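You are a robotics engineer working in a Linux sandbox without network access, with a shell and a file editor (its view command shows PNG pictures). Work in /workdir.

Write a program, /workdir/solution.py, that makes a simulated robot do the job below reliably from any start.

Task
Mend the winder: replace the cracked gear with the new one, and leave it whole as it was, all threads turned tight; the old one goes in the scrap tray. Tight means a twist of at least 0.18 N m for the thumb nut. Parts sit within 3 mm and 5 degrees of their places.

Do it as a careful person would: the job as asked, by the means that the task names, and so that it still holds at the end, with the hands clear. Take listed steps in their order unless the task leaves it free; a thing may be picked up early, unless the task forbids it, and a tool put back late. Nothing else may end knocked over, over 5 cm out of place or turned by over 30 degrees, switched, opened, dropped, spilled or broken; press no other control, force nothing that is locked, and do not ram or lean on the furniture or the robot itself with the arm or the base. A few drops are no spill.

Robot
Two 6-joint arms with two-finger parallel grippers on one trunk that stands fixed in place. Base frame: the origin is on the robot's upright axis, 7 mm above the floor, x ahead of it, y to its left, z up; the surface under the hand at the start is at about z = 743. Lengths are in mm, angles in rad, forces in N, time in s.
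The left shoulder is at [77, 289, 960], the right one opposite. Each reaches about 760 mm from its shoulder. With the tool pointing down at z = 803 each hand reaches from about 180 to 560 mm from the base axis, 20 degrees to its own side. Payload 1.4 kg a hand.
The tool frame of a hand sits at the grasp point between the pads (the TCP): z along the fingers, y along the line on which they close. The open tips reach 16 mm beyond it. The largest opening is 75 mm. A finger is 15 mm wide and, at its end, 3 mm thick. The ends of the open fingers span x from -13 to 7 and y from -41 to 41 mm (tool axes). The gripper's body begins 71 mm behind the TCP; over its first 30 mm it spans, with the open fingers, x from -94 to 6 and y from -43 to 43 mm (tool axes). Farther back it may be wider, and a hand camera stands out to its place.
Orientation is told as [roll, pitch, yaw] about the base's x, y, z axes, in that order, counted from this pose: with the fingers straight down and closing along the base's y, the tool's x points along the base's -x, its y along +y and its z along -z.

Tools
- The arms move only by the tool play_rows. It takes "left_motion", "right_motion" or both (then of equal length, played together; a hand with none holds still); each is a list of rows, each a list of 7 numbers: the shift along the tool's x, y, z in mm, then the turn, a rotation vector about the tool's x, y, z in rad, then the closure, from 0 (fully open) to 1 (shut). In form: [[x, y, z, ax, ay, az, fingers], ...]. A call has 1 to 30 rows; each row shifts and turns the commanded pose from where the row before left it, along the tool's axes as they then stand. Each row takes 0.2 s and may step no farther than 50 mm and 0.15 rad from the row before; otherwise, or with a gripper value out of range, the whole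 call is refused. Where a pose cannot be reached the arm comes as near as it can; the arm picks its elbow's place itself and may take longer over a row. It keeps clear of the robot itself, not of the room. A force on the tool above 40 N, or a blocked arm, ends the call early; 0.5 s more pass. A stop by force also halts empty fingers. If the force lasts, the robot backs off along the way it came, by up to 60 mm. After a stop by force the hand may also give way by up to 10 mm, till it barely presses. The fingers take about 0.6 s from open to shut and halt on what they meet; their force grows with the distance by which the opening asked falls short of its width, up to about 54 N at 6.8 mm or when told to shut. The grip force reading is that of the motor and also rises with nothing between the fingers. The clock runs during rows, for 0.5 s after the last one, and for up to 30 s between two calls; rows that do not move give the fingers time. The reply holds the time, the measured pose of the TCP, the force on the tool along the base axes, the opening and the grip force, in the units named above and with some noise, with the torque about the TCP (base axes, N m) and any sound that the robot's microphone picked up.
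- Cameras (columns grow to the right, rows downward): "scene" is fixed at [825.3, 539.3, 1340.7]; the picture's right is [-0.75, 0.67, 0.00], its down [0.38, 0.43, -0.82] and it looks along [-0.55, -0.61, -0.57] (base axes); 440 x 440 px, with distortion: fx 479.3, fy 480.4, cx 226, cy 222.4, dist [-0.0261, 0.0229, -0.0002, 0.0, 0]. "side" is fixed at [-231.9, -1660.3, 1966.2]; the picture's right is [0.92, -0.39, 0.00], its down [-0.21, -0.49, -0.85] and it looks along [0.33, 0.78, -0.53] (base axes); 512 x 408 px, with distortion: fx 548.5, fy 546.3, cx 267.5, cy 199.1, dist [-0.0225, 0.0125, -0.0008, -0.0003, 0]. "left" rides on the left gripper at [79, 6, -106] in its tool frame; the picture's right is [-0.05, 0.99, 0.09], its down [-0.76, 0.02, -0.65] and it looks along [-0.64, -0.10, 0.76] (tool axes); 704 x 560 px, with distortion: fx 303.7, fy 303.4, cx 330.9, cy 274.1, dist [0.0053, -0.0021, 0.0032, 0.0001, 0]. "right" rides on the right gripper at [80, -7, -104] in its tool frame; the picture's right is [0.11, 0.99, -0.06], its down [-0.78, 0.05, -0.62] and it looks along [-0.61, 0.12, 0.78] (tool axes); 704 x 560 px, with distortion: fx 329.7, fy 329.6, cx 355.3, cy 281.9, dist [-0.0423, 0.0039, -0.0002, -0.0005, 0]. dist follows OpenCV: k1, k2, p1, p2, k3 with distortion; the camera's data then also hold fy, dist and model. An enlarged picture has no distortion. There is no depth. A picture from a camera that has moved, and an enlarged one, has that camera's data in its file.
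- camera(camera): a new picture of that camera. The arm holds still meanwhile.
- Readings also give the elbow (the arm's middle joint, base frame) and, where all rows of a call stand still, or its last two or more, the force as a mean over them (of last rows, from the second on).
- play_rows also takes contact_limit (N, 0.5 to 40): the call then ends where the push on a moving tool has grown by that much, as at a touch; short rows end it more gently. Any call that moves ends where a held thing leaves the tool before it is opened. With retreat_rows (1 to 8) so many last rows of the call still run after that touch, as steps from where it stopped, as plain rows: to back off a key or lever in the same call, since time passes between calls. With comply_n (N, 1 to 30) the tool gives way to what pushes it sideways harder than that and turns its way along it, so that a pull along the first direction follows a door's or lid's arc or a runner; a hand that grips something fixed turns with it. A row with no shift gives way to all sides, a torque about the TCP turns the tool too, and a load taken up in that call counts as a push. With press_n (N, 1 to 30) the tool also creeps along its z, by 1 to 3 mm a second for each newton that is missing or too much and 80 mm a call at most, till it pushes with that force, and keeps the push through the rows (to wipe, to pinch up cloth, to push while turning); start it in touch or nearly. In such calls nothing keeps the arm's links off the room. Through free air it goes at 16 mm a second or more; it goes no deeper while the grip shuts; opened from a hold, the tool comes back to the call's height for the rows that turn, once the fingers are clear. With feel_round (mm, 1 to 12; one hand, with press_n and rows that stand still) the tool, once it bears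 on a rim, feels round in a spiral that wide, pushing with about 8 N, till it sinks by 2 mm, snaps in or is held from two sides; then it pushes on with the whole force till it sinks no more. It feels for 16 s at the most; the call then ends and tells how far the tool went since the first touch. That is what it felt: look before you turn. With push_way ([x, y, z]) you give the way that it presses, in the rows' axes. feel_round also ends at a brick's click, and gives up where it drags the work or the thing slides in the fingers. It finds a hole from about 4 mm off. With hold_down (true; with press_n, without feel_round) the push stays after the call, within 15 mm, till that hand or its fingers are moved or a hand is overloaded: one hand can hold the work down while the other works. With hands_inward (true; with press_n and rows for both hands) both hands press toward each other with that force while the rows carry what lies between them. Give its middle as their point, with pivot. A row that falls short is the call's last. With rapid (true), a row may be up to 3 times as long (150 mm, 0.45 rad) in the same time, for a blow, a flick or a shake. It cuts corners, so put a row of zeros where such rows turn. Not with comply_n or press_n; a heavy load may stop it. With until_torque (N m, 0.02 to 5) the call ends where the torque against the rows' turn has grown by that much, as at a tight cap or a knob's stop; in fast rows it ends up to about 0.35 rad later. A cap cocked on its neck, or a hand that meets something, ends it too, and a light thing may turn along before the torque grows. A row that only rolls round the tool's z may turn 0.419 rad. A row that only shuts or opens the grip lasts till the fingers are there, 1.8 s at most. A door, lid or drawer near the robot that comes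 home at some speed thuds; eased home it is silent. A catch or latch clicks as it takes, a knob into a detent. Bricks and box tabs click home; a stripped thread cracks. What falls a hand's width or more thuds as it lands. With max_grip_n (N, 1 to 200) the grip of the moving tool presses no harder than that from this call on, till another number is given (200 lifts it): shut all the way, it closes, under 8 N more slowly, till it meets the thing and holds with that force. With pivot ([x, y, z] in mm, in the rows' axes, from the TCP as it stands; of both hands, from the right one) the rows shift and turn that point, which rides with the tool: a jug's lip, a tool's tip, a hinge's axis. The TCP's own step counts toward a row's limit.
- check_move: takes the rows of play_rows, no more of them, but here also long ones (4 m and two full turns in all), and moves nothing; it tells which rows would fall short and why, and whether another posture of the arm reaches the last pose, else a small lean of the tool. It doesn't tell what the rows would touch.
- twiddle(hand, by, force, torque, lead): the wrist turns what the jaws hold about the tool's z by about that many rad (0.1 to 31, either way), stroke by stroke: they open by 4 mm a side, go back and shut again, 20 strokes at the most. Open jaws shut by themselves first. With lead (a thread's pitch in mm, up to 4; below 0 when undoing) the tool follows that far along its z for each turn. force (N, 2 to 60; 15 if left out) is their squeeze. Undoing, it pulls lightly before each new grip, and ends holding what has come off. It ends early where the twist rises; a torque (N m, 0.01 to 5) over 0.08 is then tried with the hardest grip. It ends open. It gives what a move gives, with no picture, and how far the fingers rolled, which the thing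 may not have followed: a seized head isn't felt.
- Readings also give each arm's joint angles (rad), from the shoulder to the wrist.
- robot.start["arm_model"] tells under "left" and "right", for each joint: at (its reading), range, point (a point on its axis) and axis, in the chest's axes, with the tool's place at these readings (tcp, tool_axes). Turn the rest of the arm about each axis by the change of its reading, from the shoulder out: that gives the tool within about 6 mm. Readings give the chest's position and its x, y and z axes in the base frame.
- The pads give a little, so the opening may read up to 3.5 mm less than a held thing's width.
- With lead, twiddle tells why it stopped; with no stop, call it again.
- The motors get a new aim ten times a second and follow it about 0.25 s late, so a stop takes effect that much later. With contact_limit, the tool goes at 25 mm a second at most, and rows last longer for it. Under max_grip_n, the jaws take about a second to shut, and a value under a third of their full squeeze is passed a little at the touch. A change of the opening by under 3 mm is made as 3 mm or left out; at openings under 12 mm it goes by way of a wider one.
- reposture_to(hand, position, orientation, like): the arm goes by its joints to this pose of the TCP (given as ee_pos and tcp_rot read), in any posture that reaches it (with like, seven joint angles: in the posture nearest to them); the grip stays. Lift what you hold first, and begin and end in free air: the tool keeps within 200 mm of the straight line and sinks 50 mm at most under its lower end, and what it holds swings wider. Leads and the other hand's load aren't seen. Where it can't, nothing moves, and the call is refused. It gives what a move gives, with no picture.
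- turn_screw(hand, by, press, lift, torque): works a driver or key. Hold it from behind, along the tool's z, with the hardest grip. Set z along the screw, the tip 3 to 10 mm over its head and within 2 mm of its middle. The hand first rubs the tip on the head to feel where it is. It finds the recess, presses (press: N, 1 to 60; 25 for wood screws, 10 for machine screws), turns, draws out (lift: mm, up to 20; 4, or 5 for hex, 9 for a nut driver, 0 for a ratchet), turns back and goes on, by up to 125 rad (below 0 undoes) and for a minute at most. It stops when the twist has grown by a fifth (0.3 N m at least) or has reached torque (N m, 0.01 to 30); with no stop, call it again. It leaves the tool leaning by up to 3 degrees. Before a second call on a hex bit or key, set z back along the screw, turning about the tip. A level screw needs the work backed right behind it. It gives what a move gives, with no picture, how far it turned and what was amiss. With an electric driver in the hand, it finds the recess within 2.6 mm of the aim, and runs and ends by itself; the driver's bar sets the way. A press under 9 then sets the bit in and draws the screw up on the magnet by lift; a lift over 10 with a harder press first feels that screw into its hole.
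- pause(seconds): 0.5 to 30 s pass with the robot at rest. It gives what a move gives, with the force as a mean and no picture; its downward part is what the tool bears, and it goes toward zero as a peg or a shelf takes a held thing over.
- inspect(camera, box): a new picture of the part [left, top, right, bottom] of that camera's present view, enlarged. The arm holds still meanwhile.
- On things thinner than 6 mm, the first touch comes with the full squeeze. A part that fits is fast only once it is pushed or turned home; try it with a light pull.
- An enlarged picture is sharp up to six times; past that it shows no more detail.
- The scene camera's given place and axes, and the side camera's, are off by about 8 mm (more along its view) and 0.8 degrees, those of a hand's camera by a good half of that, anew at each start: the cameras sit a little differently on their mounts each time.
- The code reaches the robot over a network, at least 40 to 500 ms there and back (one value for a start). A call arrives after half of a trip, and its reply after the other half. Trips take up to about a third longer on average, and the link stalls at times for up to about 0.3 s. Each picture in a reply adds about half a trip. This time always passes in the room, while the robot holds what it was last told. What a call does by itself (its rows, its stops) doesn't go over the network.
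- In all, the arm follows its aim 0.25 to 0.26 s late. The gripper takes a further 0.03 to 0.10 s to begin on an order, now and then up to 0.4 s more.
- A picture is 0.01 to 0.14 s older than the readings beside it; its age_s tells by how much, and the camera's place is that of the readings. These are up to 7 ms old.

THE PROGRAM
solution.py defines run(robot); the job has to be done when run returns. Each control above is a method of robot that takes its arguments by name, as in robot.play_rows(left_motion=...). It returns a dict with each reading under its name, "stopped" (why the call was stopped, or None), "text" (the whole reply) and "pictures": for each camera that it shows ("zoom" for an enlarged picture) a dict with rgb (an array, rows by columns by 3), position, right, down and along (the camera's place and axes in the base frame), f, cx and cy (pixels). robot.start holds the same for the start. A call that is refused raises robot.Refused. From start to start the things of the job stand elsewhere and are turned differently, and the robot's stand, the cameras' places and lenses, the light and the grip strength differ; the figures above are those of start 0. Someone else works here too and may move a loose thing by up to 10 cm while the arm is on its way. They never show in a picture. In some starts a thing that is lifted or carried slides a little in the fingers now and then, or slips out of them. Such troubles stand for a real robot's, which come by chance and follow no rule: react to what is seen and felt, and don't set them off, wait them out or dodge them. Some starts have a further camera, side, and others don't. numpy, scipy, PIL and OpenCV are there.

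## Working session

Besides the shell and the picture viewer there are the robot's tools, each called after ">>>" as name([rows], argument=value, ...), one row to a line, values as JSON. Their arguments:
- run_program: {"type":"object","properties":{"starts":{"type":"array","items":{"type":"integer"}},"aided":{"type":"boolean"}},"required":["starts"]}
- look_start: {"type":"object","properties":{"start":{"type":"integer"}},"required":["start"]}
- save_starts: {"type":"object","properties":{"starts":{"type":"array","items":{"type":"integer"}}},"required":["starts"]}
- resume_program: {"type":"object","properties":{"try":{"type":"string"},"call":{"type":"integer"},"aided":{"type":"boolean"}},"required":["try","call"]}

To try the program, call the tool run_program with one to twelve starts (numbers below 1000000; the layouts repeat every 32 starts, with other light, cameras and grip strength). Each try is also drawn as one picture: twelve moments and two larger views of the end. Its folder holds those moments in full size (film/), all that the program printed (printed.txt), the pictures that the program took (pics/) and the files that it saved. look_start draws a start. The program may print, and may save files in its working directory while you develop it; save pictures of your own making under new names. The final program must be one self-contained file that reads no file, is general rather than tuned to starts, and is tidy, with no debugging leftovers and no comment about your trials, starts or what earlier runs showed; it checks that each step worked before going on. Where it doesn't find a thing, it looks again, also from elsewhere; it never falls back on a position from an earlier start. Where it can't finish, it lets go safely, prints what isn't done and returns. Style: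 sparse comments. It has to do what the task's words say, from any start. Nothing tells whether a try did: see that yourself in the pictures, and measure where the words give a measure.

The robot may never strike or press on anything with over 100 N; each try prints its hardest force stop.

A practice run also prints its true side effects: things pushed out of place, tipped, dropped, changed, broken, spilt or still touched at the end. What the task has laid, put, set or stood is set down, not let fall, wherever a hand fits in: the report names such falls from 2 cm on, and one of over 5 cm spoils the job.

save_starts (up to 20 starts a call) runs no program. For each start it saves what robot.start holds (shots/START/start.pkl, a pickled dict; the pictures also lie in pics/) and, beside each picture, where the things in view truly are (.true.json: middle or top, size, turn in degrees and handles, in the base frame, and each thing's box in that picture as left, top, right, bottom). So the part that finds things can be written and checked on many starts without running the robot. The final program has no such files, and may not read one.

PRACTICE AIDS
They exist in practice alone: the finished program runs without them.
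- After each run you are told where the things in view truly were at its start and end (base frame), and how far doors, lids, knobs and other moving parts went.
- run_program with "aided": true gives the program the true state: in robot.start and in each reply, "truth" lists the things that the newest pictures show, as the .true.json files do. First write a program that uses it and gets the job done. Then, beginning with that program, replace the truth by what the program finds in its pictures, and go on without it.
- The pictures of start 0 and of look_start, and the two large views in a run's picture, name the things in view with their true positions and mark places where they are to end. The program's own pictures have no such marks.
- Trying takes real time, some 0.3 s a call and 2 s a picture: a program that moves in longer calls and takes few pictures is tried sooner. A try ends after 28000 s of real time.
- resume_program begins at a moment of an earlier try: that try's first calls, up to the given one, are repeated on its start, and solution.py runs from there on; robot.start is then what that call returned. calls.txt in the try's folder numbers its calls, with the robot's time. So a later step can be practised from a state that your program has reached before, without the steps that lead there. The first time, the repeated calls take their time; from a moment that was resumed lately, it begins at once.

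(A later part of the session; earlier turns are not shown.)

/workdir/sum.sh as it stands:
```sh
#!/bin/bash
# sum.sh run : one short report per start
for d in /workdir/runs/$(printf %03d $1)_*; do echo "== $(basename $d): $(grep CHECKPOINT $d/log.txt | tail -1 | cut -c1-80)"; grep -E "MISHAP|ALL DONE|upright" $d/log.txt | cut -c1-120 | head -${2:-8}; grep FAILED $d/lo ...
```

>>> run_program(starts=[70,71,96,97,99,101,102,103,106,107,108,110], aided=true)

```text
start 70: the program ran to its end; ended at 1620 s after 596 calls; force stops 0; side effects: none; picture: runs/026_start70/film.png
truly, at the start (base frame, mm): wool winder base middle [471.0, 57.0, 795.0], turned -42.0 degrees; large gear middle [451.0, 75.0, 786.0], turned -42.0 degrees; new gear middle [610.0, -103.0, 766.0], turned -35.0 degrees; gear bridge middle [471.0, 57.0, 786.0], turned -42.0 degrees; crank middle [451.0, 75.0, 811.0], turned -42.0 degrees; winding cone middle [512.0, 21.0, 835.0], turned -42.0 degrees; thumb nut middle [395.0, 125.0, 800.0], turned -42.0 degrees; cracked gear middle [514.0, 23.0, 786.0], turned -42.0 degrees; scrap tray top [320.0, 217.0, 753.0], turned -34.0 degrees; scrap tray middle [320.0, 217.0, 763.0], turned -34.0 degrees; leaflet middle [651.0, 169.0, 882.0], turned -42.0 degrees; fabric swatch middle [336.0, 451.0, 750.0], its own corners [[248.0, 418.0, 750.0], [317.0, 363.0, 750.0], [421.0, 484.0, 750.0], [351.0, 539.0, 750.0]], 100% lying open; bobbin middle [513.0, 386.0, 759.0], turned -42.0 degrees; empty bobbin middle [477.0, 418.0, 759.0], turned -42.0 degrees; empty bobbin middle [441.0, 450.0, 759.0], turned -42.0 degrees; bobbin tray middle [492.0, 433.0, 755.0], turned -42.0 degrees
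truly, at the end (base frame, mm): wool winder base middle [470.0, 59.0, 795.0], turned -42.0 degrees; large gear middle [450.0, 77.0, 786.0], turned -42.0 degrees; new gear middle [511.0, 22.0, 786.0], turned -41.0 degrees; gear bridge middle [470.0, 59.0, 786.0], turned -42.0 degrees; crank middle [450.0, 76.0, 811.0], turned -42.0 degrees; winding cone middle [512.0, 22.0, 835.0], turned -41.0 degrees; thumb nut middle [394.0, 127.0, 800.0], turned 95.0 degrees; cracked gear middle [322.0, 219.0, 770.0], turned 11.0 degrees; scrap tray top [320.0, 217.0, 753.0], turned -34.0 degrees; fabric swatch middle [336.0, 451.0, 750.0], its own corners [[248.0, 418.0, 750.0], [317.0, 363.0, 750.0], [421.0, 484.0, 750.0], [351.0, 539.0, 750.0]], 100% lying open; fabric swatch middle [239.0, 537.0, 751.0], its own corners [[147.0, 518.0, 750.0], [207.0, 453.0, 751.0], [328.0, 557.0, 750.0], [268.0, 621.0, 750.0]], 100% lying open; scrap tray middle [320.0, 217.0, 763.0], turned -34.0 degrees; empty bobbin middle [441.0, 450.0, 759.0], turned -42.0 degrees; thimble middle [412.0, 516.0, 760.0], turned -30.0 degrees; empty bobbin middle [477.0, 418.0, 759.0], turned -42.0 degrees; bobbin middle [469.0, 482.0, 759.0], turned -42.0 degrees
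truly, parts that move: bobbin cover slides from 0 (shut) to 32 (open) mm: 0 at the start, 0 to 0 on the way, 0 at the end; thread take-up lever slides from 0 (shut) to 34 (open) mm: 0 at the start, 0 to 0 on the way, 0 at the end; needle bar slides from 0 (shut) to 26 (open) mm: 0 at the start, 0 to 0 on the way, 0 at the end; thread tension dial turns from 0 (shut) to 110 (open) degrees: 41.1 at the start, 41.1 to 41.1 on the way, 41.1 at the end; needle position dial turns from 0 (shut) to 48 (open) degrees: 24 at the start, 24 to 24 on the way, 24 at the end; reverse lever slides from 0 (shut) to 20 (open) mm: -0 at the start, -0 to -0 on the way, -0 at the end

start 71: the program ran to its end; ended at 1370 s after 549 calls; force stops 0; side effects: none; picture: runs/026_start71/film.png
truly, at the start (base frame, mm): wool winder base middle [440.0, -82.0, 787.0], turned -39.0 degrees; large gear middle [419.0, -66.0, 778.0], turned -39.0 degrees; new gear middle [633.0, -223.0, 758.0], turned -94.0 degrees; gear bridge middle [440.0, -82.0, 779.0], turned -39.0 degrees; crank middle [419.0, -66.0, 804.0], turned -39.0 degrees; winding cone middle [483.0, -117.0, 828.0], turned -39.0 degrees; thumb nut middle [361.0, -19.0, 793.0], turned -39.0 degrees; cracked gear middle [485.0, -114.0, 778.0], turned -39.0 degrees; scrap tray top [279.0, 155.0, 746.0], turned -40.0 degrees; scrap tray middle [279.0, 155.0, 756.0], turned -40.0 degrees; fabric swatch middle [375.0, 345.0, 742.0], its own corners [[283.0, 325.0, 742.0], [345.0, 261.0, 742.0], [464.0, 367.0, 742.0], [403.0, 430.0, 742.0]], 100% lying open; leaflet middle [648.0, 23.0, 874.0], turned -50.0 degrees; bobbin middle [541.0, 257.0, 752.0], turned -50.0 degrees; empty bobbin middle [511.0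, 293.0, 752.0], turned -50.0 degrees; empty bobbin middle [480.0, 330.0, 752.0], turned -50.0 degrees; bobbin tray middle [527.0, 306.0, 748.0], turned -50.0 degrees
truly, at the end (base frame, mm): wool winder base middle [440.0, -82.0, 787.0], turned -39.0 degrees; large gear middle [419.0, -65.0, 778.0], turned -38.0 degrees; new gear middle [483.0, -117.0, 778.0], turned -43.0 degrees; gear bridge middle [441.0, -82.0, 779.0], turned -39.0 degrees; crank middle [419.0, -65.0, 804.0], turned -38.0 degrees; winding cone middle [483.0, -116.0, 828.0], turned -43.0 degrees; thumb nut middle [361.0, -18.0, 793.0], turned 114.0 degrees; cracked gear middle [280.0, 158.0, 762.0], turned 5.0 degrees; scrap tray top [279.0, 155.0, 746.0], turned -40.0 degrees; fabric swatch middle [291.0, 444.0, 743.0], its own corners [[198.0, 438.0, 743.0], [248.0, 366.0, 744.0], [382.0, 452.0, 743.0], [332.0, 523.0, 742.0]], 100% lying open; fabric swatch middle [375.0, 345.0, 742.0], its own corners [[283.0, 325.0, 742.0], [345.0, 261.0, 742.0], [464.0, 367.0, 742.0], [403.0, 430.0, 742.0]], 100% lying open; tailor chalk middle [351.0, 578.0, 745.0], turned 27.0 degrees; scrap tray middle [279.0, 155.0, 756.0], turned -40.0 degrees; tailor chalk middle [420.0, 550.0, 745.0], turned -30.0 degrees; bobbin middle [511.0, 357.0, 752.0], turned -50.0 degrees; ruler middle [229.0, 615.0, 743.0], turned 34.0 degrees

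start 96: the program ran to its end; ended at 1344 s after 521 calls; force stops 0; side effects: none; picture: runs/026_start96/film.png
truly, at the start (base frame, mm): wool winder base middle [425.0, -14.0, 805.0], turned -75.0 degrees; large gear middle [418.0, 13.0, 796.0], turned -75.0 degrees; new gear middle [520.0, -218.0, 776.0], turned -104.0 degrees; gear bridge middle [425.0, -14.0, 797.0], turned -75.0 degrees; crank middle [418.0, 12.0, 822.0], turned -75.0 degrees; winding cone middle [439.0, -67.0, 846.0], turned -75.0 degrees; thumb nut middle [399.0, 85.0, 811.0], turned -75.0 degrees; cracked gear middle [442.0, -66.0, 796.0], turned -75.0 degrees; scrap tray top [442.0, 270.0, 764.0], turned -85.0 degrees; scrap tray middle [442.0, 270.0, 774.0], turned -85.0 degrees; leaflet middle [659.0, 37.0, 892.0], turned -79.0 degrees; pen cap middle [578.0, -317.0, 767.0], turned -46.0 degrees
truly, at the end (base frame, mm): wool winder base middle [425.0, -12.0, 805.0], turned -76.0 degrees; large gear middle [419.0, 14.0, 796.0], turned -76.0 degrees; new gear middle [439.0, -66.0, 796.0], turned -74.0 degrees; gear bridge middle [425.0, -12.0, 797.0], turned -76.0 degrees; crank middle [419.0, 14.0, 822.0], turned -76.0 degrees; winding cone middle [439.0, -66.0, 846.0], turned -74.0 degrees; thumb nut middle [401.0, 87.0, 811.0], turned -136.0 degrees; cracked gear middle [446.0, 272.0, 780.0], turned -40.0 degrees; scrap tray top [442.0, 270.0, 764.0], turned -85.0 degrees; scrap tray middle [442.0, 270.0, 774.0], turned -85.0 degrees; pen cap middle [578.0, -317.0, 767.0], turned -46.0 degrees; fabric swatch middle [576.0, 452.0, 760.0], its own corners [[486.0, 479.0, 760.0], [509.0, 393.0, 760.0], [664.0, 428.0, 760.0], [641.0, 513.0, 760.0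]], 100% lying open; fabric swatch middle [550.0, 579.0, 761.0], its own corners [[465.0, 619.0, 761.0], [475.0, 531.0, 762.0], [633.0, 541.0, 760.0], [624.0, 628.0, 760.0]], 100% lying open; felt pen middle [622.0, -275.0, 766.0], turned -46.0 degrees; empty bobbin middle [660.0, 388.0, 770.0], turned -79.0 degrees; empty bobbin middle [669.0, 341.0, 770.0], turned -79.0 degrees
truly, parts that move: stitch selector dial turns from 0 (shut) to 180 (open) degrees: 60 at the start, 60 to 60 on the way, 60 at the end; stitch length dial turns from 0 (shut) to 200 (open) degrees: 100 at the start, 100 to 100 on the way, 100 at the end; needle position dial turns from 0 (shut) to 48 (open) degrees: 24 at the start, 24 to 24 on the way, 24 at the end; sewing pedal turns from 0 (shut) to 12 (open) degrees: -0 at the start, -0 to -0 on the way, -0 at the end; thread tension dial turns from 0 (shut) to 110 (open) degrees: 41.1 at the start, 41.1 to 41.1 on the way, 41.1 at the end

start 97: the program ran to its end; ended at 1166 s after 502 calls; force stops 0; side effects: none; picture: runs/026_start97/film.png
truly, at the start (base frame, mm): wool winder base middle [452.0, -223.0, 799.0], turned -68.0 degrees; large gear middle [442.0, -198.0, 790.0], turned -68.0 degrees; new gear middle [547.0, -363.0, 770.0], turned -84.0 degrees; gear bridge middle [452.0, -223.0, 790.0], turned -68.0 degrees; crank middle [441.0, -198.0, 815.0], turned -68.0 degrees; winding cone middle [473.0, -274.0, 839.0], turned -68.0 degrees; thumb nut middle [413.0, -129.0, 804.0], turned -68.0 degrees; cracked gear middle [476.0, -273.0, 790.0], turned -68.0 degrees; scrap tray top [306.0, 84.0, 757.0], turned -57.0 degrees; scrap tray middle [306.0, 84.0, 767.0], turned -57.0 degrees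; fabric swatch middle [372.0, 271.0, 754.0], its own corners [[279.0, 259.0, 754.0], [333.0, 190.0, 754.0], [462.0, 283.0, 754.0], [408.0, 352.0, 754.0]], 100% lying open; thread take-up lever middle [641.0, 83.0, 1025.0], slid to 0.0 (shut 0.0, open 34.0); empty bobbin middle [502.0, 205.0, 763.0], turned -55.0 degrees; bobbin middle [529.0, 166.0, 763.0], turned -55.0 degrees; empty bobbin middle [474.0, 245.0, 763.0], turned -55.0 degrees; leaflet middle [612.0, -77.0, 886.0], turned -55.0 degrees
truly, at the end (base frame, mm): wool winder base middle [451.0, -223.0, 799.0], turned -68.0 degrees; large gear middle [441.0, -198.0, 790.0], turned -68.0 degrees; new gear middle [472.0, -274.0, 790.0], turned -67.0 degrees; gear bridge middle [451.0, -224.0, 790.0], turned -68.0 degrees; crank middle [441.0, -198.0, 815.0], turned -68.0 degrees; winding cone middle [473.0, -274.0, 839.0], turned -67.0 degrees; thumb nut middle [413.0, -129.0, 804.0], turned 51.0 degrees; scrap tray top [306.0, 84.0, 757.0], turned -57.0 degrees; fabric swatch middle [298.0, 377.0, 755.0], its own corners [[204.0, 380.0, 754.0], [248.0, 303.0, 755.0], [389.0, 375.0, 754.0], [346.0, 452.0, 754.0]], 100% lying open; fabric swatch middle [372.0, 271.0, 754.0], its own corners [[279.0, 259.0, 754.0], [333.0, 190.0, 754.0], [462.0, 283.0, 754.0], [408.0, 352.0, 754.0]], 100% lying open; tailor chalk middle [288.0, 520.0, 757.0], turned -44.0 degrees; tailor chalk middle [421.0, 439.0, 757.0], turned 7.0 degrees; ruler middle [261.0, 573.0, 755.0], turned 35.0 degrees; thimble middle [506.0, 354.0, 764.0], turned -26.0 degrees; empty bobbin middle [474.0, 245.0, 763.0], turned -55.0 degrees; thread spool middle [417.0, 578.0, 766.0], turned -57.0 degrees
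truly, parts that move: thread take-up lever slides from 0 (shut) to 34 (open) mm: 0 at the start, 0 to 0 on the way, 0 at the end; thread tension dial turns from 0 (shut) to 110 (open) degrees: 41.1 at the start, 41.1 to 41.1 on the way, 41.1 at the end

start 99: the program ran to its end; ended at 741 s after 283 calls; force stops 0; side effects: none; picture: runs/026_start99/film.png
truly, at the start (base frame, mm): wool winder base middle [450.0, -15.0, 794.0], turned -72.0 degrees; large gear middle [442.0, 11.0, 785.0], turned -72.0 degrees; new gear middle [554.0, -260.0, 765.0], turned -94.0 degrees; gear bridge middle [450.0, -15.0, 786.0], turned -72.0 degrees; crank middle [442.0, 11.0, 811.0], turned -72.0 degrees; winding cone middle [467.0, -67.0, 835.0], turned -72.0 degrees; thumb nut middle [418.0, 82.0, 800.0], turned -72.0 degrees; cracked gear middle [470.0, -66.0, 785.0], turned -72.0 degrees; scrap tray top [436.0, 256.0, 753.0], turned -53.0 degrees; scrap tray middle [436.0, 256.0, 763.0], turned -53.0 degrees
truly, at the end (base frame, mm): wool winder base middle [450.0, -15.0, 794.0], turned -72.0 degrees; large gear middle [442.0, 11.0, 785.0], turned -72.0 degrees; new gear middle [554.0, -260.0, 765.0], turned -94.0 degrees; gear bridge middle [482.0, 116.0, 765.0], turned -39.0 degrees; crank middle [359.0, 172.0, 769.0], turned -128.0 degrees; winding cone middle [465.0, -208.0, 793.0], turned -95.0 degrees; thumb nut middle [515.0, 158.0, 759.0], turned -178.0 degrees; cracked gear middle [470.0, -66.0, 785.0], turned -72.0 degrees; scrap tray top [436.0, 256.0, 753.0], turned -53.0 degrees; leaflet middle [699.0, -36.0, 881.0], turned -78.0 degrees; scrap tray middle [436.0, 256.0, 763.0], turned -53.0 degrees; bobbin middle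 [717.0, 220.0, 759.0], turned -78.0 degrees; thread tension dial middle [814.0, 58.0, 1018.0], turned to 41.1 degrees (shut 0.0, open 110.0); stitch length dial middle [826.0, -139.0, 983.0], turned to 100.0 degrees (shut 0.0, open 200.0); needle position dial middle [831.0, -28.0, 1018.0], turned to 24.0 degrees (shut 0.0, open 48.0); empty bobbin middle [708.0, 267.0, 759.0], turned -78.0 degrees
truly, parts that move: stitch length dial turns from 0 (shut) to 200 (open) degrees: 100 at the start, 100 to 100 on the way, 100 at the end; thread take-up lever slides from 0 (shut) to 34 (open) mm: 0 at the start, 0 to 0 on the way, 0 at the end; needle position dial turns from 0 (shut) to 48 (open) degrees: 24 at the start, 24 to 24 on the way, 24 at the end; thread tension dial turns from 0 (shut) to 110 (open) degrees: 41.1 at the start, 41.1 to 41.1 on the way, 41.1 at the end; stitch width dial turns from 0 (shut) to 88 (open) degrees: 0 at the start, 0 to 0 on the way, 0 at the end

start 101: the program ran to its end; ended at 1463 s after 543 calls; force stops 0; side effects: none; picture: runs/026_start101/film.png
truly, at the start (base frame, mm): wool winder base middle [451.0, -74.0, 795.0], turned -104.0 degrees; large gear middle [458.0, -48.0, 786.0], turned -104.0 degrees; new gear middle [463.0, -320.0, 766.0], turned -73.0 degrees; gear bridge middle [451.0, -74.0, 786.0], turned -104.0 degrees; crank middle [457.0, -48.0, 811.0], turned -104.0 degrees; winding cone middle [437.0, -127.0, 835.0], turned -104.0 degrees; thumb nut middle [476.0, 25.0, 800.0], turned -104.0 degrees; cracked gear middle [440.0, -128.0, 786.0], turned -104.0 degrees; scrap tray top [473.0, 261.0, 753.0], turned -75.0 degrees; scrap tray middle [473.0, 261.0, 763.0],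 turned -75.0 degrees; leaflet middle [664.0, -101.0, 882.0], turned -94.0 degrees; pen cap middle [577.0, -452.0, 757.0], turned -51.0 degrees; felt pen middle [624.0, -414.0, 756.0], turned -51.0 degrees; stitch length dial middle [758.0, -235.0, 984.0], turned to 100.0 degrees (shut 0.0, open 200.0)
truly, at the end (base frame, mm): wool winder base middle [450.0, -74.0, 795.0], turned -104.0 degrees; large gear middle [457.0, -47.0, 786.0], turned -104.0 degrees; new gear middle [437.0, -127.0, 786.0], turned -108.0 degrees; gear bridge middle [451.0, -73.0, 786.0], turned -104.0 degrees; crank middle [457.0, -47.0, 812.0], turned -104.0 degrees; winding cone middle [437.0, -127.0, 835.0], turned -109.0 degrees; thumb nut middle [475.0, 25.0, 800.0], turned 17.0 degrees; cracked gear middle [474.0, 263.0, 770.0], turned -75.0 degrees; scrap tray top [473.0, 261.0, 753.0], turned -75.0 degrees; scrap tray middle [473.0, 261.0, 763.0], turned -75.0 degrees; pen cap middle [577.0, -452.0, 757.0], turned -51.0 degrees; felt pen middle [624.0, -414.0, 756.0], turned -51.0 degrees
truly, parts that move: stitch length dial turns from 0 (shut) to 200 (open) degrees: 100 at the start, 100 to 100 on the way, 100 at the end; thread take-up lever slides from 0 (shut) to 34 (open) mm: 0 at the start, 0 to 0 on the way, 0 at the end; bobbin cover slides from 0 (shut) to 32 (open) mm: 0 at the start, 0 to 0 on the way, 0 at the end; needle position dial turns from 0 (shut) to 48 (open) degrees: 24 at the start, 24 to 24 on the way, 24 at the end; stitch width dial turns from 0 (shut) to 88 (open) degrees: 0 at the start, 0 to 0 on the way, 0 at the end; sewing pedal turns from 0 (shut) to 12 (open) degrees: -0 at the start, -0 to -0 on the way, -0 at the end; power switch slides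 from 0 (shut) to 9 (open) mm: -0 at the start, -0 to -0 on the way, -0 at the end; thread tension dial turns from 0 (shut) to 110 (open) degrees: 41.1 at the start, 41.1 to 41.1 on the way, 41.1 at the end

start 102: the program ran to its end; ended at 1495 s after 627 calls; force stops 0; side effects: none; picture: runs/026_start102/film.png
truly, at the start (base frame, mm): wool winder base middle [471.0, 57.0, 799.0], turned -42.0 degrees; large gear middle [451.0, 75.0, 790.0], turned -42.0 degrees; new gear middle [610.0, -103.0, 770.0], turned -35.0 degrees; gear bridge middle [471.0, 57.0, 791.0], turned -42.0 degrees; crank middle [451.0, 75.0, 816.0], turned -42.0 degrees; winding cone middle [512.0, 21.0, 840.0], turned -42.0 degrees; thumb nut middle [395.0, 125.0, 805.0], turned -42.0 degrees; cracked gear middle [514.0, 24.0, 790.0], turned -42.0 degrees; scrap tray top [320.0, 218.0, 758.0], turned -34.0 degrees; scrap tray middle [320.0, 218.0, 768.0], turned -34.0 degrees; fabric swatch middle [336.0, 451.0, 754.0], its own corners [[248.0, 418.0, 754.0], [317.0, 363.0, 754.0], [420.0, 484.0, 754.0], [351.0, 539.0, 754.0]], 100% lying open; empty bobbin middle [477.0, 418.0, 764.0], turned -42.0 degrees; bobbin middle [513.0, 386.0, 764.0], turned -42.0 degrees; empty bobbin middle [441.0, 450.0, 764.0], turned -42.0 degrees; bobbin tray middle [491.0, 434.0, 760.0], turned -42.0 degrees; leaflet middle [651.0, 170.0, 886.0], turned -42.0 degrees
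truly, at the end (base frame, mm): wool winder base middle [471.0, 58.0, 799.0], turned -42.0 degrees; large gear middle [451.0, 77.0, 790.0], turned -42.0 degrees; new gear middle [512.0, 22.0, 790.0], turned -42.0 degrees; gear bridge middle [472.0, 59.0, 791.0], turned -42.0 degrees; crank middle [451.0, 77.0, 816.0], turned -42.0 degrees; winding cone middle [512.0, 22.0, 840.0], turned -42.0 degrees; thumb nut middle [395.0, 127.0, 805.0], turned 41.0 degrees; cracked gear middle [323.0, 221.0, 774.0], turned -78.0 degrees; scrap tray top [320.0, 218.0, 758.0], turned -34.0 degrees; fabric swatch middle [336.0, 451.0, 754.0], its own corners [[248.0, 418.0, 754.0], [317.0, 363.0, 754.0], [420.0, 484.0, 754.0], [351.0, 539.0, 754.0]], 100% lying open; fabric swatch middle [239.0, 537.0, 755.0], its own corners [[147.0, 518.0, 755.0], [207.0, 453.0, 756.0], [328.0, 557.0, 754.0], [268.0, 621.0, 754.0]], 100% lying open; scrap tray middle [320.0, 218.0, 768.0], turned -34.0 degrees; empty bobbin middle [441.0, 450.0, 764.0], turned -42.0 degrees; thimble middle [412.0, 516.0, 764.0], turned -30.0 degrees; empty bobbin middle [477.0, 418.0, 764.0], turned -42.0 degrees; bobbin middle [469.0, 482.0, 764.0], turned -42.0 degrees
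truly, parts that move: bobbin cover slides from 0 (shut) to 32 (open) mm: 0 at the start, 0 to 0 on the way, 0 at the end; stitch selector dial turns from 0 (shut) to 180 (open) degrees: 60 at the start, 60 to 60 on the way, 60 at the end; stitch length dial turns from 0 (shut) to 200 (open) degrees: 100 at the start, 100 to 100 on the way, 100 at the end; needle bar slides from 0 (shut) to 26 (open) mm: 0 at the start, 0 to 0 on the way, 0 at the end; thread tension dial turns from 0 (shut) to 110 (open) degrees: 41.1 at the start, 41.1 to 41.1 on the way, 41.1 at the end; needle position dial turns from 0 (shut) to 48 (open) degrees: 24 at the start, 24 to 24 on the way, 24 at the end

start 103: the program ran to its end; ended at 1636 s after 599 calls; force stops 0; side effects: none; picture: runs/026_start103/film.png
truly, at the start (base frame, mm): wool winder base middle [440.0, -82.0, 800.0], turned -39.0 degrees; large gear middle [419.0, -66.0, 791.0], turned -39.0 degrees; new gear middle [633.0, -223.0, 771.0], turned -94.0 degrees; gear bridge middle [440.0, -82.0, 792.0], turned -39.0 degrees; crank middle [419.0, -66.0, 817.0], turned -39.0 degrees; winding cone middle [483.0, -117.0, 841.0], turned -39.0 degrees; thumb nut middle [361.0, -19.0, 806.0], turned -39.0 degrees; cracked gear middle [485.0, -114.0, 791.0], turned -39.0 degrees; scrap tray top [279.0, 155.0, 759.0], turned -40.0 degrees; scrap tray middle [279.0, 155.0, 769.0], turned -40.0 degrees; fabric swatch middle [375.0, 345.0, 755.0], its own corners [[283.0, 325.0, 755.0], [345.0, 261.0, 755.0], [464.0, 367.0, 755.0], [403.0, 430.0, 755.0]], 100% lying open; empty bobbin middle [511.0, 293.0, 765.0], turned -50.0 degrees; bobbin middle [541.0, 257.0, 765.0], turned -50.0 degrees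; empty bobbin middle [480.0, 330.0, 765.0], turned -50.0 degrees; leaflet middle [648.0, 23.0, 887.0], turned -50.0 degrees; bobbin tray middle [527.0, 306.0, 761.0], turned -50.0 degrees
truly, at the end (base frame, mm): wool winder base middle [440.0, -82.0, 800.0], turned -39.0 degrees; large gear middle [419.0, -65.0, 791.0], turned -38.0 degrees; new gear middle [483.0, -117.0, 791.0], turned -40.0 degrees; gear bridge middle [439.0, -82.0, 792.0], turned -39.0 degrees; crank middle [419.0, -66.0, 817.0], turned -38.0 degrees; winding cone middle [482.0, -117.0, 841.0], turned -40.0 degrees; thumb nut middle [361.0, -18.0, 806.0], turned 100.0 degrees; cracked gear middle [278.0, 156.0, 775.0], turned 4.0 degrees; scrap tray top [279.0, 155.0, 759.0], turned -40.0 degrees; fabric swatch middle [291.0, 444.0, 756.0], its own corners [[198.0, 438.0, 756.0], [248.0, 366.0, 757.0], [382.0, 452.0, 755.0], [332.0, 523.0, 755.0]], 100% lying open; fabric swatch middle [375.0, 345.0, 755.0], its own corners [[283.0, 325.0, 755.0], [345.0, 261.0, 755.0], [464.0, 367.0, 755.0], [403.0, 430.0, 755.0]], 100% lying open; empty bobbin middle [480.0, 330.0, 765.0], turned -50.0 degrees; tailor chalk middle [351.0, 578.0, 758.0], turned 27.0 degrees; scrap tray middle [279.0, 155.0, 769.0], turned -40.0 degrees; tailor chalk middle [420.0, 550.0, 758.0], turned -30.0 degrees; ruler middle [229.0, 615.0, 756.0], turned 34.0 degrees
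truly, parts that move: thread take-up lever slides from 0 (shut) to 34 (open) mm: 0 at the start, 0 to 0 on the way, 0 at the end; bobbin cover slides from 0 (shut) to 32 (open) mm: 0 at the start, 0 to 0 on the way, 0 at the end; stitch selector dial turns from 0 (shut) to 180 (open) degrees: 60 at the start, 60 to 60 on the way, 60 at the end

start 106: the program ran to its end; ended at 1511 s after 594 calls; force stops 0; side effects: none; picture: runs/026_start106/film.png
truly, at the start (base frame, mm): wool winder base middle [389.0, -90.0, 787.0], turned -70.0 degrees; large gear middle [379.0, -64.0, 778.0], turned -70.0 degrees; new gear middle [552.0, -296.0, 758.0], turned -71.0 degrees; gear bridge middle [389.0, -90.0, 779.0], turned -70.0 degrees; crank middle [379.0, -64.0, 804.0], turned -70.0 degrees; winding cone middle [408.0, -141.0, 828.0], turned -70.0 degrees; thumb nut middle [353.0, 6.0, 793.0], turned -70.0 degrees; cracked gear middle [411.0, -140.0, 778.0], turned -70.0 degrees; scrap tray top [282.0, 138.0, 746.0], turned -53.0 degrees; scrap tray middle [282.0, 138.0, 756.0], turned -53.0 degrees; leaflet middle [596.0, -24.0, 875.0], turned -56.0 degrees; bobbin middle [516.0, 221.0, 752.0], turned -56.0 degrees; empty bobbin middle [490.0, 260.0, 752.0], turned -56.0 degrees; fabric swatch middle [361.0, 327.0, 742.0], its own corners [[268.0, 317.0, 742.0], [321.0, 247.0, 742.0], [452.0, 338.0, 742.0], [398.0, 409.0, 742.0]], 100% lying open; thread tension dial middle [667.0, 107.0, 1012.0], turned to 41.1 degrees (shut 0.0, open 110.0); empty bobbin middle [463.0, 300.0, 752.0], turned -56.0 degrees
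truly, at the end (base frame, mm): wool winder base middle [389.0, -89.0, 787.0], turned -70.0 degrees; large gear middle [380.0, -64.0, 778.0], turned -70.0 degrees; new gear middle [408.0, -141.0, 778.0], turned -73.0 degrees; gear bridge middle [389.0, -89.0, 779.0], turned -70.0 degrees; crank middle [379.0, -63.0, 804.0], turned -70.0 degrees; winding cone middle [408.0, -141.0, 828.0], turned -73.0 degrees; thumb nut middle [355.0, 7.0, 793.0], turned 27.0 degrees; cracked gear middle [283.0, 139.0, 762.0], turned -8.0 degrees; scrap tray top [282.0, 138.0, 746.0], turned -53.0 degrees; fabric swatch middle [289.0, 435.0, 743.0], its own corners [[195.0, 439.0, 743.0], [237.0, 362.0, 744.0], [380.0, 432.0, 743.0], [338.0, 509.0, 743.0]], 100% lying open; fabric swatch middle [361.0, 327.0, 742.0], its own corners [[268.0, 317.0, 742.0], [321.0, 247.0, 742.0], [452.0, 338.0, 742.0], [398.0, 409.0, 742.0]], 100% lying open; empty bobbin middle [463.0, 300.0, 752.0], turned -56.0 degrees; bobbin middle [498.0, 324.0, 752.0], turned -56.0 degrees; scrap tray middle [282.0, 138.0, 756.0], turned -53.0 degrees; empty bobbin middle [490.0, 260.0, 752.0], turned -56.0 degrees; bobbin tray middle [507.0, 272.0, 748.0], turned -56.0 degrees
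truly, parts that move: thread tension dial turns from 0 (shut) to 110 (open) degrees: 41.1 at the start, 41.1 to 41.1 on the way, 41.1 at the end; thread take-up lever slides from 0 (shut) to 34 (open) mm: 0 at the start, 0 to 0 on the way, 0 at the end; bobbin cover slides from 0 (shut) to 32 (open) mm: 0 at the start, 0 to 0 on the way, 0 at the end; reverse lever slides from 0 (shut) to 20 (open) mm: -0 at the start, -0 to -0 on the way, -0 at the end; stitch length dial turns from 0 (shut) to 200 (open) degrees: 100 at the start, 100 to 100 on the way, 100 at the end; stitch selector dial turns from 0 (shut) to 180 (open) degrees: 60 at the start, 60 to 60 on the way, 60 at the end; accessory drawer slides from 0 (shut) to 95 (open) mm: 0 at the start, 0 to 0 on the way, 0 at the end

start 107: the program ran to its end; ended at 1567 s after 624 calls; force stops 0; side effects: none; picture: runs/026_start107/film.png
truly, at the start (base frame, mm): wool winder base middle [455.0, 2.0, 804.0], turned -133.0 degrees; large gear middle [473.0, 21.0, 795.0], turned -133.0 degrees; new gear middle [346.0, -251.0, 775.0], turned -143.0 degrees; gear bridge middle [455.0, 2.0, 796.0], turned -133.0 degrees; crank middle [473.0, 21.0, 821.0], turned -133.0 degrees; winding cone middle [417.0, -39.0, 845.0], turned -133.0 degrees; thumb nut middle [524.0, 76.0, 810.0], turned -133.0 degrees; cracked gear middle [420.0, -41.0, 795.0], turned -133.0 degrees; scrap tray top [690.0, 136.0, 763.0], turned -145.0 degrees; leaflet middle [591.0, -211.0, 891.0], turned -131.0 degrees; felt pen middle [346.0, -422.0, 765.0], turned -53.0 degrees; stitch length dial middle [588.0, -374.0, 993.0], turned to 100.0 degrees (shut 0.0, open 200.0); pen cap middle [297.0, -459.0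, 766.0], turned -53.0 degrees; reverse lever middle [600.0, -362.0, 919.0], slid to -0.0 (shut 0.0, open 20.0); stitch selector dial middle [567.0, -397.0, 913.0], turned to 60.0 degrees (shut 0.0, open 180.0)
truly, at the end (base frame, mm): wool winder base middle [453.0, 3.0, 804.0], turned -132.0 degrees; large gear middle [471.0, 22.0, 795.0], turned -131.0 degrees; new gear middle [416.0, -39.0, 795.0], turned -131.0 degrees; gear bridge middle [452.0, 2.0, 796.0], turned -132.0 degrees; crank middle [471.0, 22.0, 821.0], turned -132.0 degrees; winding cone middle [417.0, -39.0, 845.0], turned -131.0 degrees; thumb nut middle [521.0, 79.0, 810.0], turned -97.0 degrees; cracked gear middle [699.0, 138.0, 779.0], turned -99.0 degrees; scrap tray top [690.0, 136.0, 763.0], turned -145.0 degrees; pen cap middle [297.0, -459.0, 766.0], turned -53.0 degrees; felt pen middle [346.0, -422.0, 765.0], turned -53.0 degrees; sewing pedal middle [282.0, -598.0, 796.0], turned to -0.0 degrees (shut 0.0, open 12.0); lint brush middle [427.0, -511.0, 763.0], turned -31.0 degrees; foot control middle [283.0, -598.0, 772.0], turned -131.0 degrees; stitch selector dial middle [567.0, -397.0, 913.0], turned to 60.0 degrees (shut 0.0, open 180.0); stitch length dial middle [588.0, -374.0, 993.0], turned to 100.0 degrees (shut 0.0, open 200.0)
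truly, parts that move: stitch length dial turns from 0 (shut) to 200 (open) degrees: 100 at the start, 100 to 100 on the way, 100 at the end; reverse lever slides from 0 (shut) to 20 (open) mm: -0 at the start, -0 to -0 on the way, -0 at the end; stitch selector dial turns from 0 (shut) to 180 (open) degrees: 60 at the start, 60 to 60 on the way, 60 at the end; sewing pedal turns from 0 (shut) to 12 (open) degrees: -0 at the start, -0 to -0 on the way, -0 at the end; stitch width dial turns from 0 (shut) to 88 (open) degrees: 0 at the start, 0 to 0 on the way, 0 at the end; bobbin cover slides from 0 (shut) to 32 (open) mm: 0 at the start, 0 to 0 on the way, 0 at the end; presser foot slides from 0 (shut) to 9 (open) mm: 8 at the start, 8 to 8 on the way, 8 at the end

start 108: the program ran to its end; ended at 1007 s after 411 calls; force stops 0; side effects: winder bridge is still touched; picture: runs/026_start108/film.png
truly, at the start (base frame, mm): wool winder base middle [366.0, 5.0, 792.0], turned -46.0 degrees; large gear middle [347.0, 25.0, 783.0], turned -46.0 degrees; new gear middle [615.0, -103.0, 763.0], turned -36.0 degrees; gear bridge middle [366.0, 5.0, 783.0], turned -46.0 degrees; crank middle [347.0, 24.0, 808.0], turned -46.0 degrees; winding cone middle [404.0, -34.0, 832.0], turned -46.0 degrees; thumb nut middle [295.0, 78.0, 797.0], turned -46.0 degrees; cracked gear middle [406.0, -32.0, 783.0], turned -46.0 degrees; scrap tray top [254.0, 195.0, 750.0], turned -41.0 degrees; scrap tray middle [254.0, 195.0, 760.0], turned -41.0 degrees; leaflet middle [566.0, 157.0, 879.0], turned -46.0 degrees; thread tension dial middle [612.0, 298.0, 1016.0], turned to 41.1 degrees (shut 0.0, open 110.0); bobbin middle [443.0, 383.0, 756.0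], turned -46.0 degrees; empty bobbin middle [410.0, 418.0, 756.0], turned -46.0 degrees; bobbin middle [474.0, 412.0, 756.0], turned -46.0 degrees; bobbin tray middle [425.0, 432.0, 752.0], turned -46.0 degrees
truly, at the end (base frame, mm): wool winder base middle [366.0, 5.0, 792.0], turned -46.0 degrees; large gear middle [347.0, 25.0, 783.0], turned -46.0 degrees; new gear middle [404.0, -34.0, 783.0], turned -46.0 degrees; gear bridge middle [371.0, 1.0, 813.0], turned 134.0 degrees; crank middle [574.0, -220.0, 766.0], turned -69.0 degrees; winding cone middle [497.0, -113.0, 790.0], turned -83.0 degrees; thumb nut middle [372.0, 165.0, 756.0], turned -145.0 degrees; cracked gear middle [254.0, 195.0, 767.0], turned 3.0 degrees; scrap tray top [254.0, 195.0, 750.0], turned -41.0 degrees; fabric swatch middle [271.0, 460.0, 747.0], its own corners [[181.0, 434.0, 746.0], [247.0, 375.0, 746.0], [358.0, 488.0, 747.0], [293.0, 547.0, 746.0]], 100% lying open; empty bobbin middle [410.0, 418.0, 756.0], turned -46.0 degrees; scrap tray middle [254.0, 195.0, 760.0], turned -41.0 degrees; leaflet middle [566.0, 157.0, 879.0], turned -46.0 degrees; bobbin tray middle [425.0, 432.0, 752.0], turned -46.0 degrees; bobbin middle [443.0, 383.0, 756.0], turned -46.0 degrees; bobbin middle [474.0, 412.0, 756.0], turned -46.0 degrees
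truly, parts that move: thread tension dial turns from 0 (shut) to 110 (open) degrees: 41.1 at the start, 41.1 to 41.1 on the way, 41.1 at the end; stitch selector dial turns from 0 (shut) to 180 (open) degrees: 60 at the start, 60 to 60 on the way, 60 at the end; sewing pedal turns from 0 (shut) to 12 (open) degrees: -0 at the start, -0 to -0 on the way, -0 at the end

start 110: the program ran to its end; ended at 1329 s after 557 calls; force stops 0; side effects: none; picture: runs/026_start110/film.png
truly, at the start (base frame, mm): wool winder base middle [473.0, -7.0, 798.0], turned -92.0 degrees; large gear middle [474.0, 20.0, 789.0], turned -92.0 degrees; new gear middle [539.0, -211.0, 769.0], turned -59.0 degrees; gear bridge middle [473.0, -7.0, 790.0], turned -92.0 degrees; crank middle [473.0, 20.0, 815.0], turned -92.0 degrees; winding cone middle [471.0, -62.0, 839.0], turned -92.0 degrees; thumb nut middle [476.0, 95.0, 804.0], turned -92.0 degrees; cracked gear middle [475.0, -62.0, 789.0], turned -92.0 degrees; scrap tray top [487.0, 280.0, 757.0], turned -86.0 degrees; scrap tray middle [487.0, 280.0, 767.0], turned -86.0 degrees; leaflet middle [707.0, 13.0, 885.0], turned -85.0 degrees
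truly, at the end (base frame, mm): wool winder base middle [474.0, -6.0, 798.0], turned -92.0 degrees; large gear middle [475.0, 21.0, 789.0], turned -92.0 degrees; new gear middle [472.0, -61.0, 789.0], turned -90.0 degrees; gear bridge middle [474.0, -6.0, 790.0], turned -92.0 degrees; crank middle [475.0, 21.0, 815.0], turned -92.0 degrees; winding cone middle [472.0, -61.0, 839.0], turned -89.0 degrees; thumb nut middle [477.0, 96.0, 804.0], turned 145.0 degrees; cracked gear middle [488.0, 283.0, 773.0], turned -41.0 degrees; scrap tray top [487.0, 280.0, 757.0], turned -86.0 degrees; scrap tray middle [487.0, 280.0, 767.0], turned -86.0 degrees; felt pen middle [652.0, -328.0, 759.0], turned 13.0 degrees; pen cap middle [666.0, -387.0, 760.0], turned 13.0 degrees
truly, parts that move: thread tension dial turns from 0 (shut) to 110 (open) degrees: 41.1 at the start, 41.1 to 41.1 on the way, 41.1 at the end; thread take-up lever slides from 0 (shut) to 34 (open) mm: 0 at the start, 0 to 0 on the way, 0 at the end; stitch length dial turns from 0 (shut) to 200 (open) degrees: 100 at the start, 100 to 100 on the way, 100 at the end; needle position dial turns from 0 (shut) to 48 (open) degrees: 24 at the start, 24 to 24 on the way, 24 at the end; stitch width dial turns from 0 (shut) to 88 (open) degrees: 0 at the start, 0 to 0 on the way, 0 at the end; sewing pedal turns from 0 (shut) to 12 (open) degrees: -0 at the start, -0 to -0 on the way, -0 at the end
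```

```bash
cd /workdir; ./sum.sh 26 6
```

```text
== 026_start101: [543] CHECKPOINT take the hands clear 2040 1462.6
[249] MISHAP the new gear isn't seen
[543] ALL DONE
== 026_start102: [627] CHECKPOINT take the hands clear 2168 1494.9
[61] MISHAP something is in the way of the cone
[352] MISHAP the bridge doesn't go home
[373] MISHAP the bridge doesn't go home
[627] ALL DONE
== 026_start103: [599] CHECKPOINT take the hands clear 2265 1635.6
[599] ALL DONE
== 026_start106: [594] CHECKPOINT take the hands clear 2041 1510.8
[223] MISHAP the bridge slipped from the fingers
[594] ALL DONE
== 026_start107: [624] CHECKPOINT take the hands clear 2157 1567.0
[624] ALL DONE
== 026_start108: [289] CHECKPOINT fit the new gear 1042 731.8
[210] MISHAP the bridge slid in the fingers
[217] MISHAP the bridge slid in the fingers
[303] MISHAP the bridge isn't seen
[371] MISHAP the bridge isn't seen
[398] MISHAP the bridge slid in the fingers
[402] MISHAP the bridge slid in the fingers
^^ File "solution.py", line 1822, in persist raise Trouble(mishap) from mishap <run_path>.Trouble: the bridge slid in the fingers
== 026_start110: [557] CHECKPOINT take the hands clear 1894 1329.0
[557] ALL DONE
== 026_start70: [596] CHECKPOINT take the hands clear 2224 1619.9
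[60] MISHAP something is in the way of the cone
[596] ALL DONE
== 026_start71: [549] CHECKPOINT take the hands clear 1958 1370.0
[549] ALL DONE
== 026_start96: [521] CHECKPOINT take the hands clear 1945 1343.8
[521] ALL DONE
== 026_start97: [502] CHECKPOINT take the hands clear 1703 1166.3
[502] ALL DONE
== 026_start99: [204] CHECKPOINT take off the thumb nut 793 545.9
[220] MISHAP the bridge slipped from the fingers
"solution.py", line 1352, in find raise Trouble(f"the {thing.name} can't be found") <run_path>.Trouble: the bridge can't be found
```

```bash
cd /workdir && awk -F'[][]' '$2>=204' runs/026_start99/log.txt | cut -c1-170 | head -70
```

```text
[204] LOOK left thumb nut True M 0.51 [0.4 -1.1 -1.1 0.4 0.5 -3.4] [-144.2 116.2 -1.3] y-146.2 t0.6 TRUE [-144 115 0] y-106 t0
[204] CHECKPOINT take off the thumb nut 793 545.9
[208] LOOK left scrap tray True M 0.87 [-0.9 2.7 -1.5 -0.3 0.5 -0. ] [-264.9 69.4 -0.2] y-161.0 t0.5 TRUE [-262 70 0] y19 t0
[209] LOOK right cone True M 0.65 [0. -2.3 -0. -0.3 0.1 -1.5] [189. -47. -0.3] y-23.2 t0.7 TRUE [188 -45 0] y-23 t0
[212] LOOK left bridge True W 0.73 [-2.9 -0.6 -0.6 0.2 -0.3 -0.2] M 0.83 [-0.1 -0. -0.3 0.1 -0.1 -0. ] [0. 0. 33.] y0.0 t0.0 TRUE [0 0 33] y0 t0
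[212] reach miss [-6.3 -1.82 30.29 0.11 0.33 -0.67]
[214] LOOK left bridge True W 0.72 [-0.2 0.4 -0.1 -0. -0.4 0.1] M 0.74 [-0.1 0. -0.2 0. -0. -0. ] [0. 0. 33.] y0.0 t0.0 TRUE [0 0 33] y0 t0
[214] reach miss [-1.5 -0.76 0.83 -0.14 -0.07 -0.1 ]
[216] LOOK left bridge True W 0.72 [0.4 0.8 -0. -0. -0.4 0.1] M 0.71 [-0.1 -0. -0.2 0. -0.1 -0. ] [0. 0. 33.] y0.0 t0.0 TRUE [0 0 33] y0 t0
[216] reach miss [-0.69 0.62 1.06 -0.26 -0.1 -0.19]
[218] lift 0 [3.89 -2.91 5.64 -0.57 -0.75 0.13]
[219] LOOK left bridge True W 0.65 [0.1 0.2 -0.6 0.1 -0.2 0.3] M 0.68 [-0.7 -0.1 -0.4 0.1 0.3 -0.1] [-4.8 -3. 64.1] y-0.1 t1.4 TRUE [-4 -3 62] y0 t1
[220] SLIP 588.9
[220] TEXT play_rows ['stopped in row 13 (left hand): the held thing left the tool; the commanded pose is now the measured one']
[220] MISHAP the bridge slipped from the fingers
[224] LOOK left winder True W 0.64 [1.1 -4.1 -0.4 0.2 -0.5 -0.1] [0. 0. 0.] y0.0 t0.0 TRUE [450 -15 749] y-72 t0
[225] REC bridge False [-163. 93. 10.] M 0.25 866
[227] REC bridge False [-137. 78. -0.] M 0.28 874
[228] REC bridge False [-318. 174. 0.] M 0.20 878
[229] REC bridge False [6. 108. 0.] M 0.19 885
[231] REC bridge False [-184. 316. -0.] M 0.34 892
[232] REC bridge False [-273. 353. -0.] M 0.23 896
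[234] REC bridge False [-262. 69. 1.] M 0.15 903
[235] REC bridge False [-80. 0. 0.] M 0.27 908
[236] REC bridge False [0. 0. 0.] M 0.26 913
[238] REC bridge False [80. 0. 0.] M 0.19 923
[240] LOOK left winder True W 0.64 [0.5 -1. -1.1 0.6 -0.5 -0. ] [0. 0. 0.] y0.0 t0.0 TRUE [450 -15 749] y-72 t0
[241] REC bridge False [-163. 93. 10.] M 0.21 934
[243] REC bridge False [-124. 66. -0.] M 0.23 942
[244] REC bridge False [-205. -37. 0.] M 0.21 947
[246] REC bridge False [-415. 251. 0.] M 0.27 956
[248] REC bridge False [-262. 69. 1.] M 0.14 963
[249] REC bridge False [-80. 0. 0.] M 0.26 968
[250] REC bridge False [0. 0. 0.] M 0.23 973
[252] REC bridge False [80. 0. 0.] M 0.22 983
[254] LOOK left winder True W 0.60 [-0.6 -1.6 1.7 -0.1 -0.4 -0.2] [0. 0. 0.] y0.0 t0.0 TRUE [450 -15 749] y-72 t0
[255] REC bridge False [-163. 93. 10.] M 0.28 994
[257] REC bridge False [-150. 71. -0.] M 0.16 1001
[258] REC bridge False [-209. -42. 0.] M 0.20 1006
[259] REC bridge False [-310. 164. 0.] M 0.21 1009
[260] REC bridge False [-186. 325. -0.] M 0.32 1013
[261] REC bridge False [-232. 358. 0.] M 0.30 1016
[262] REC bridge False [-262. 69. 1.] M 0.29 1020
[264] REC bridge False [-80. 0. 0.] M 0.23 1028
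[265] REC bridge False [0. 0. 0.] M 0.32 1033
[266] REC bridge False [80. 0. 0.] M 0.30 1038
[268] LOOK left winder True W 0.58 [1.2 -0.6 -2.1 -0.1 -0.2 0.2] [0. 0. 0.] y0.0 t0.0 TRUE [450 -15 749] y-72 t0
[270] REC bridge False [-163. 93. 10.] M 0.25 1050
[272] REC bridge False [-136. 69. -0.] M 0.31 1057
[273] REC bridge False [-319. 172. 0.] M 0.18 1061
[274] REC bridge False [6. 109. 0.] M 0.23 1066
[276] REC bridge False [-189. 319. -0.] M 0.31 1073
[277] REC bridge False [-283. 352. -0.] M 0.29 1076
[279] REC bridge False [-262. 69. 1.] M 0.16 1082
[280] REC bridge False [-80. 0. 0.] M 0.25 1087
[281] REC bridge False [0. 0. 0.] M 0.27 1092
[283] REC bridge False [80. 0. 0.] M 0.17 1101
[283] FAILED Traceback (most recent call last): File "solution.py", line 1941, in run job.persist(*step); job.done = k + 1; checkpoint(job, name) ~~~~~~~~~~~^^^^^^^ File 
```

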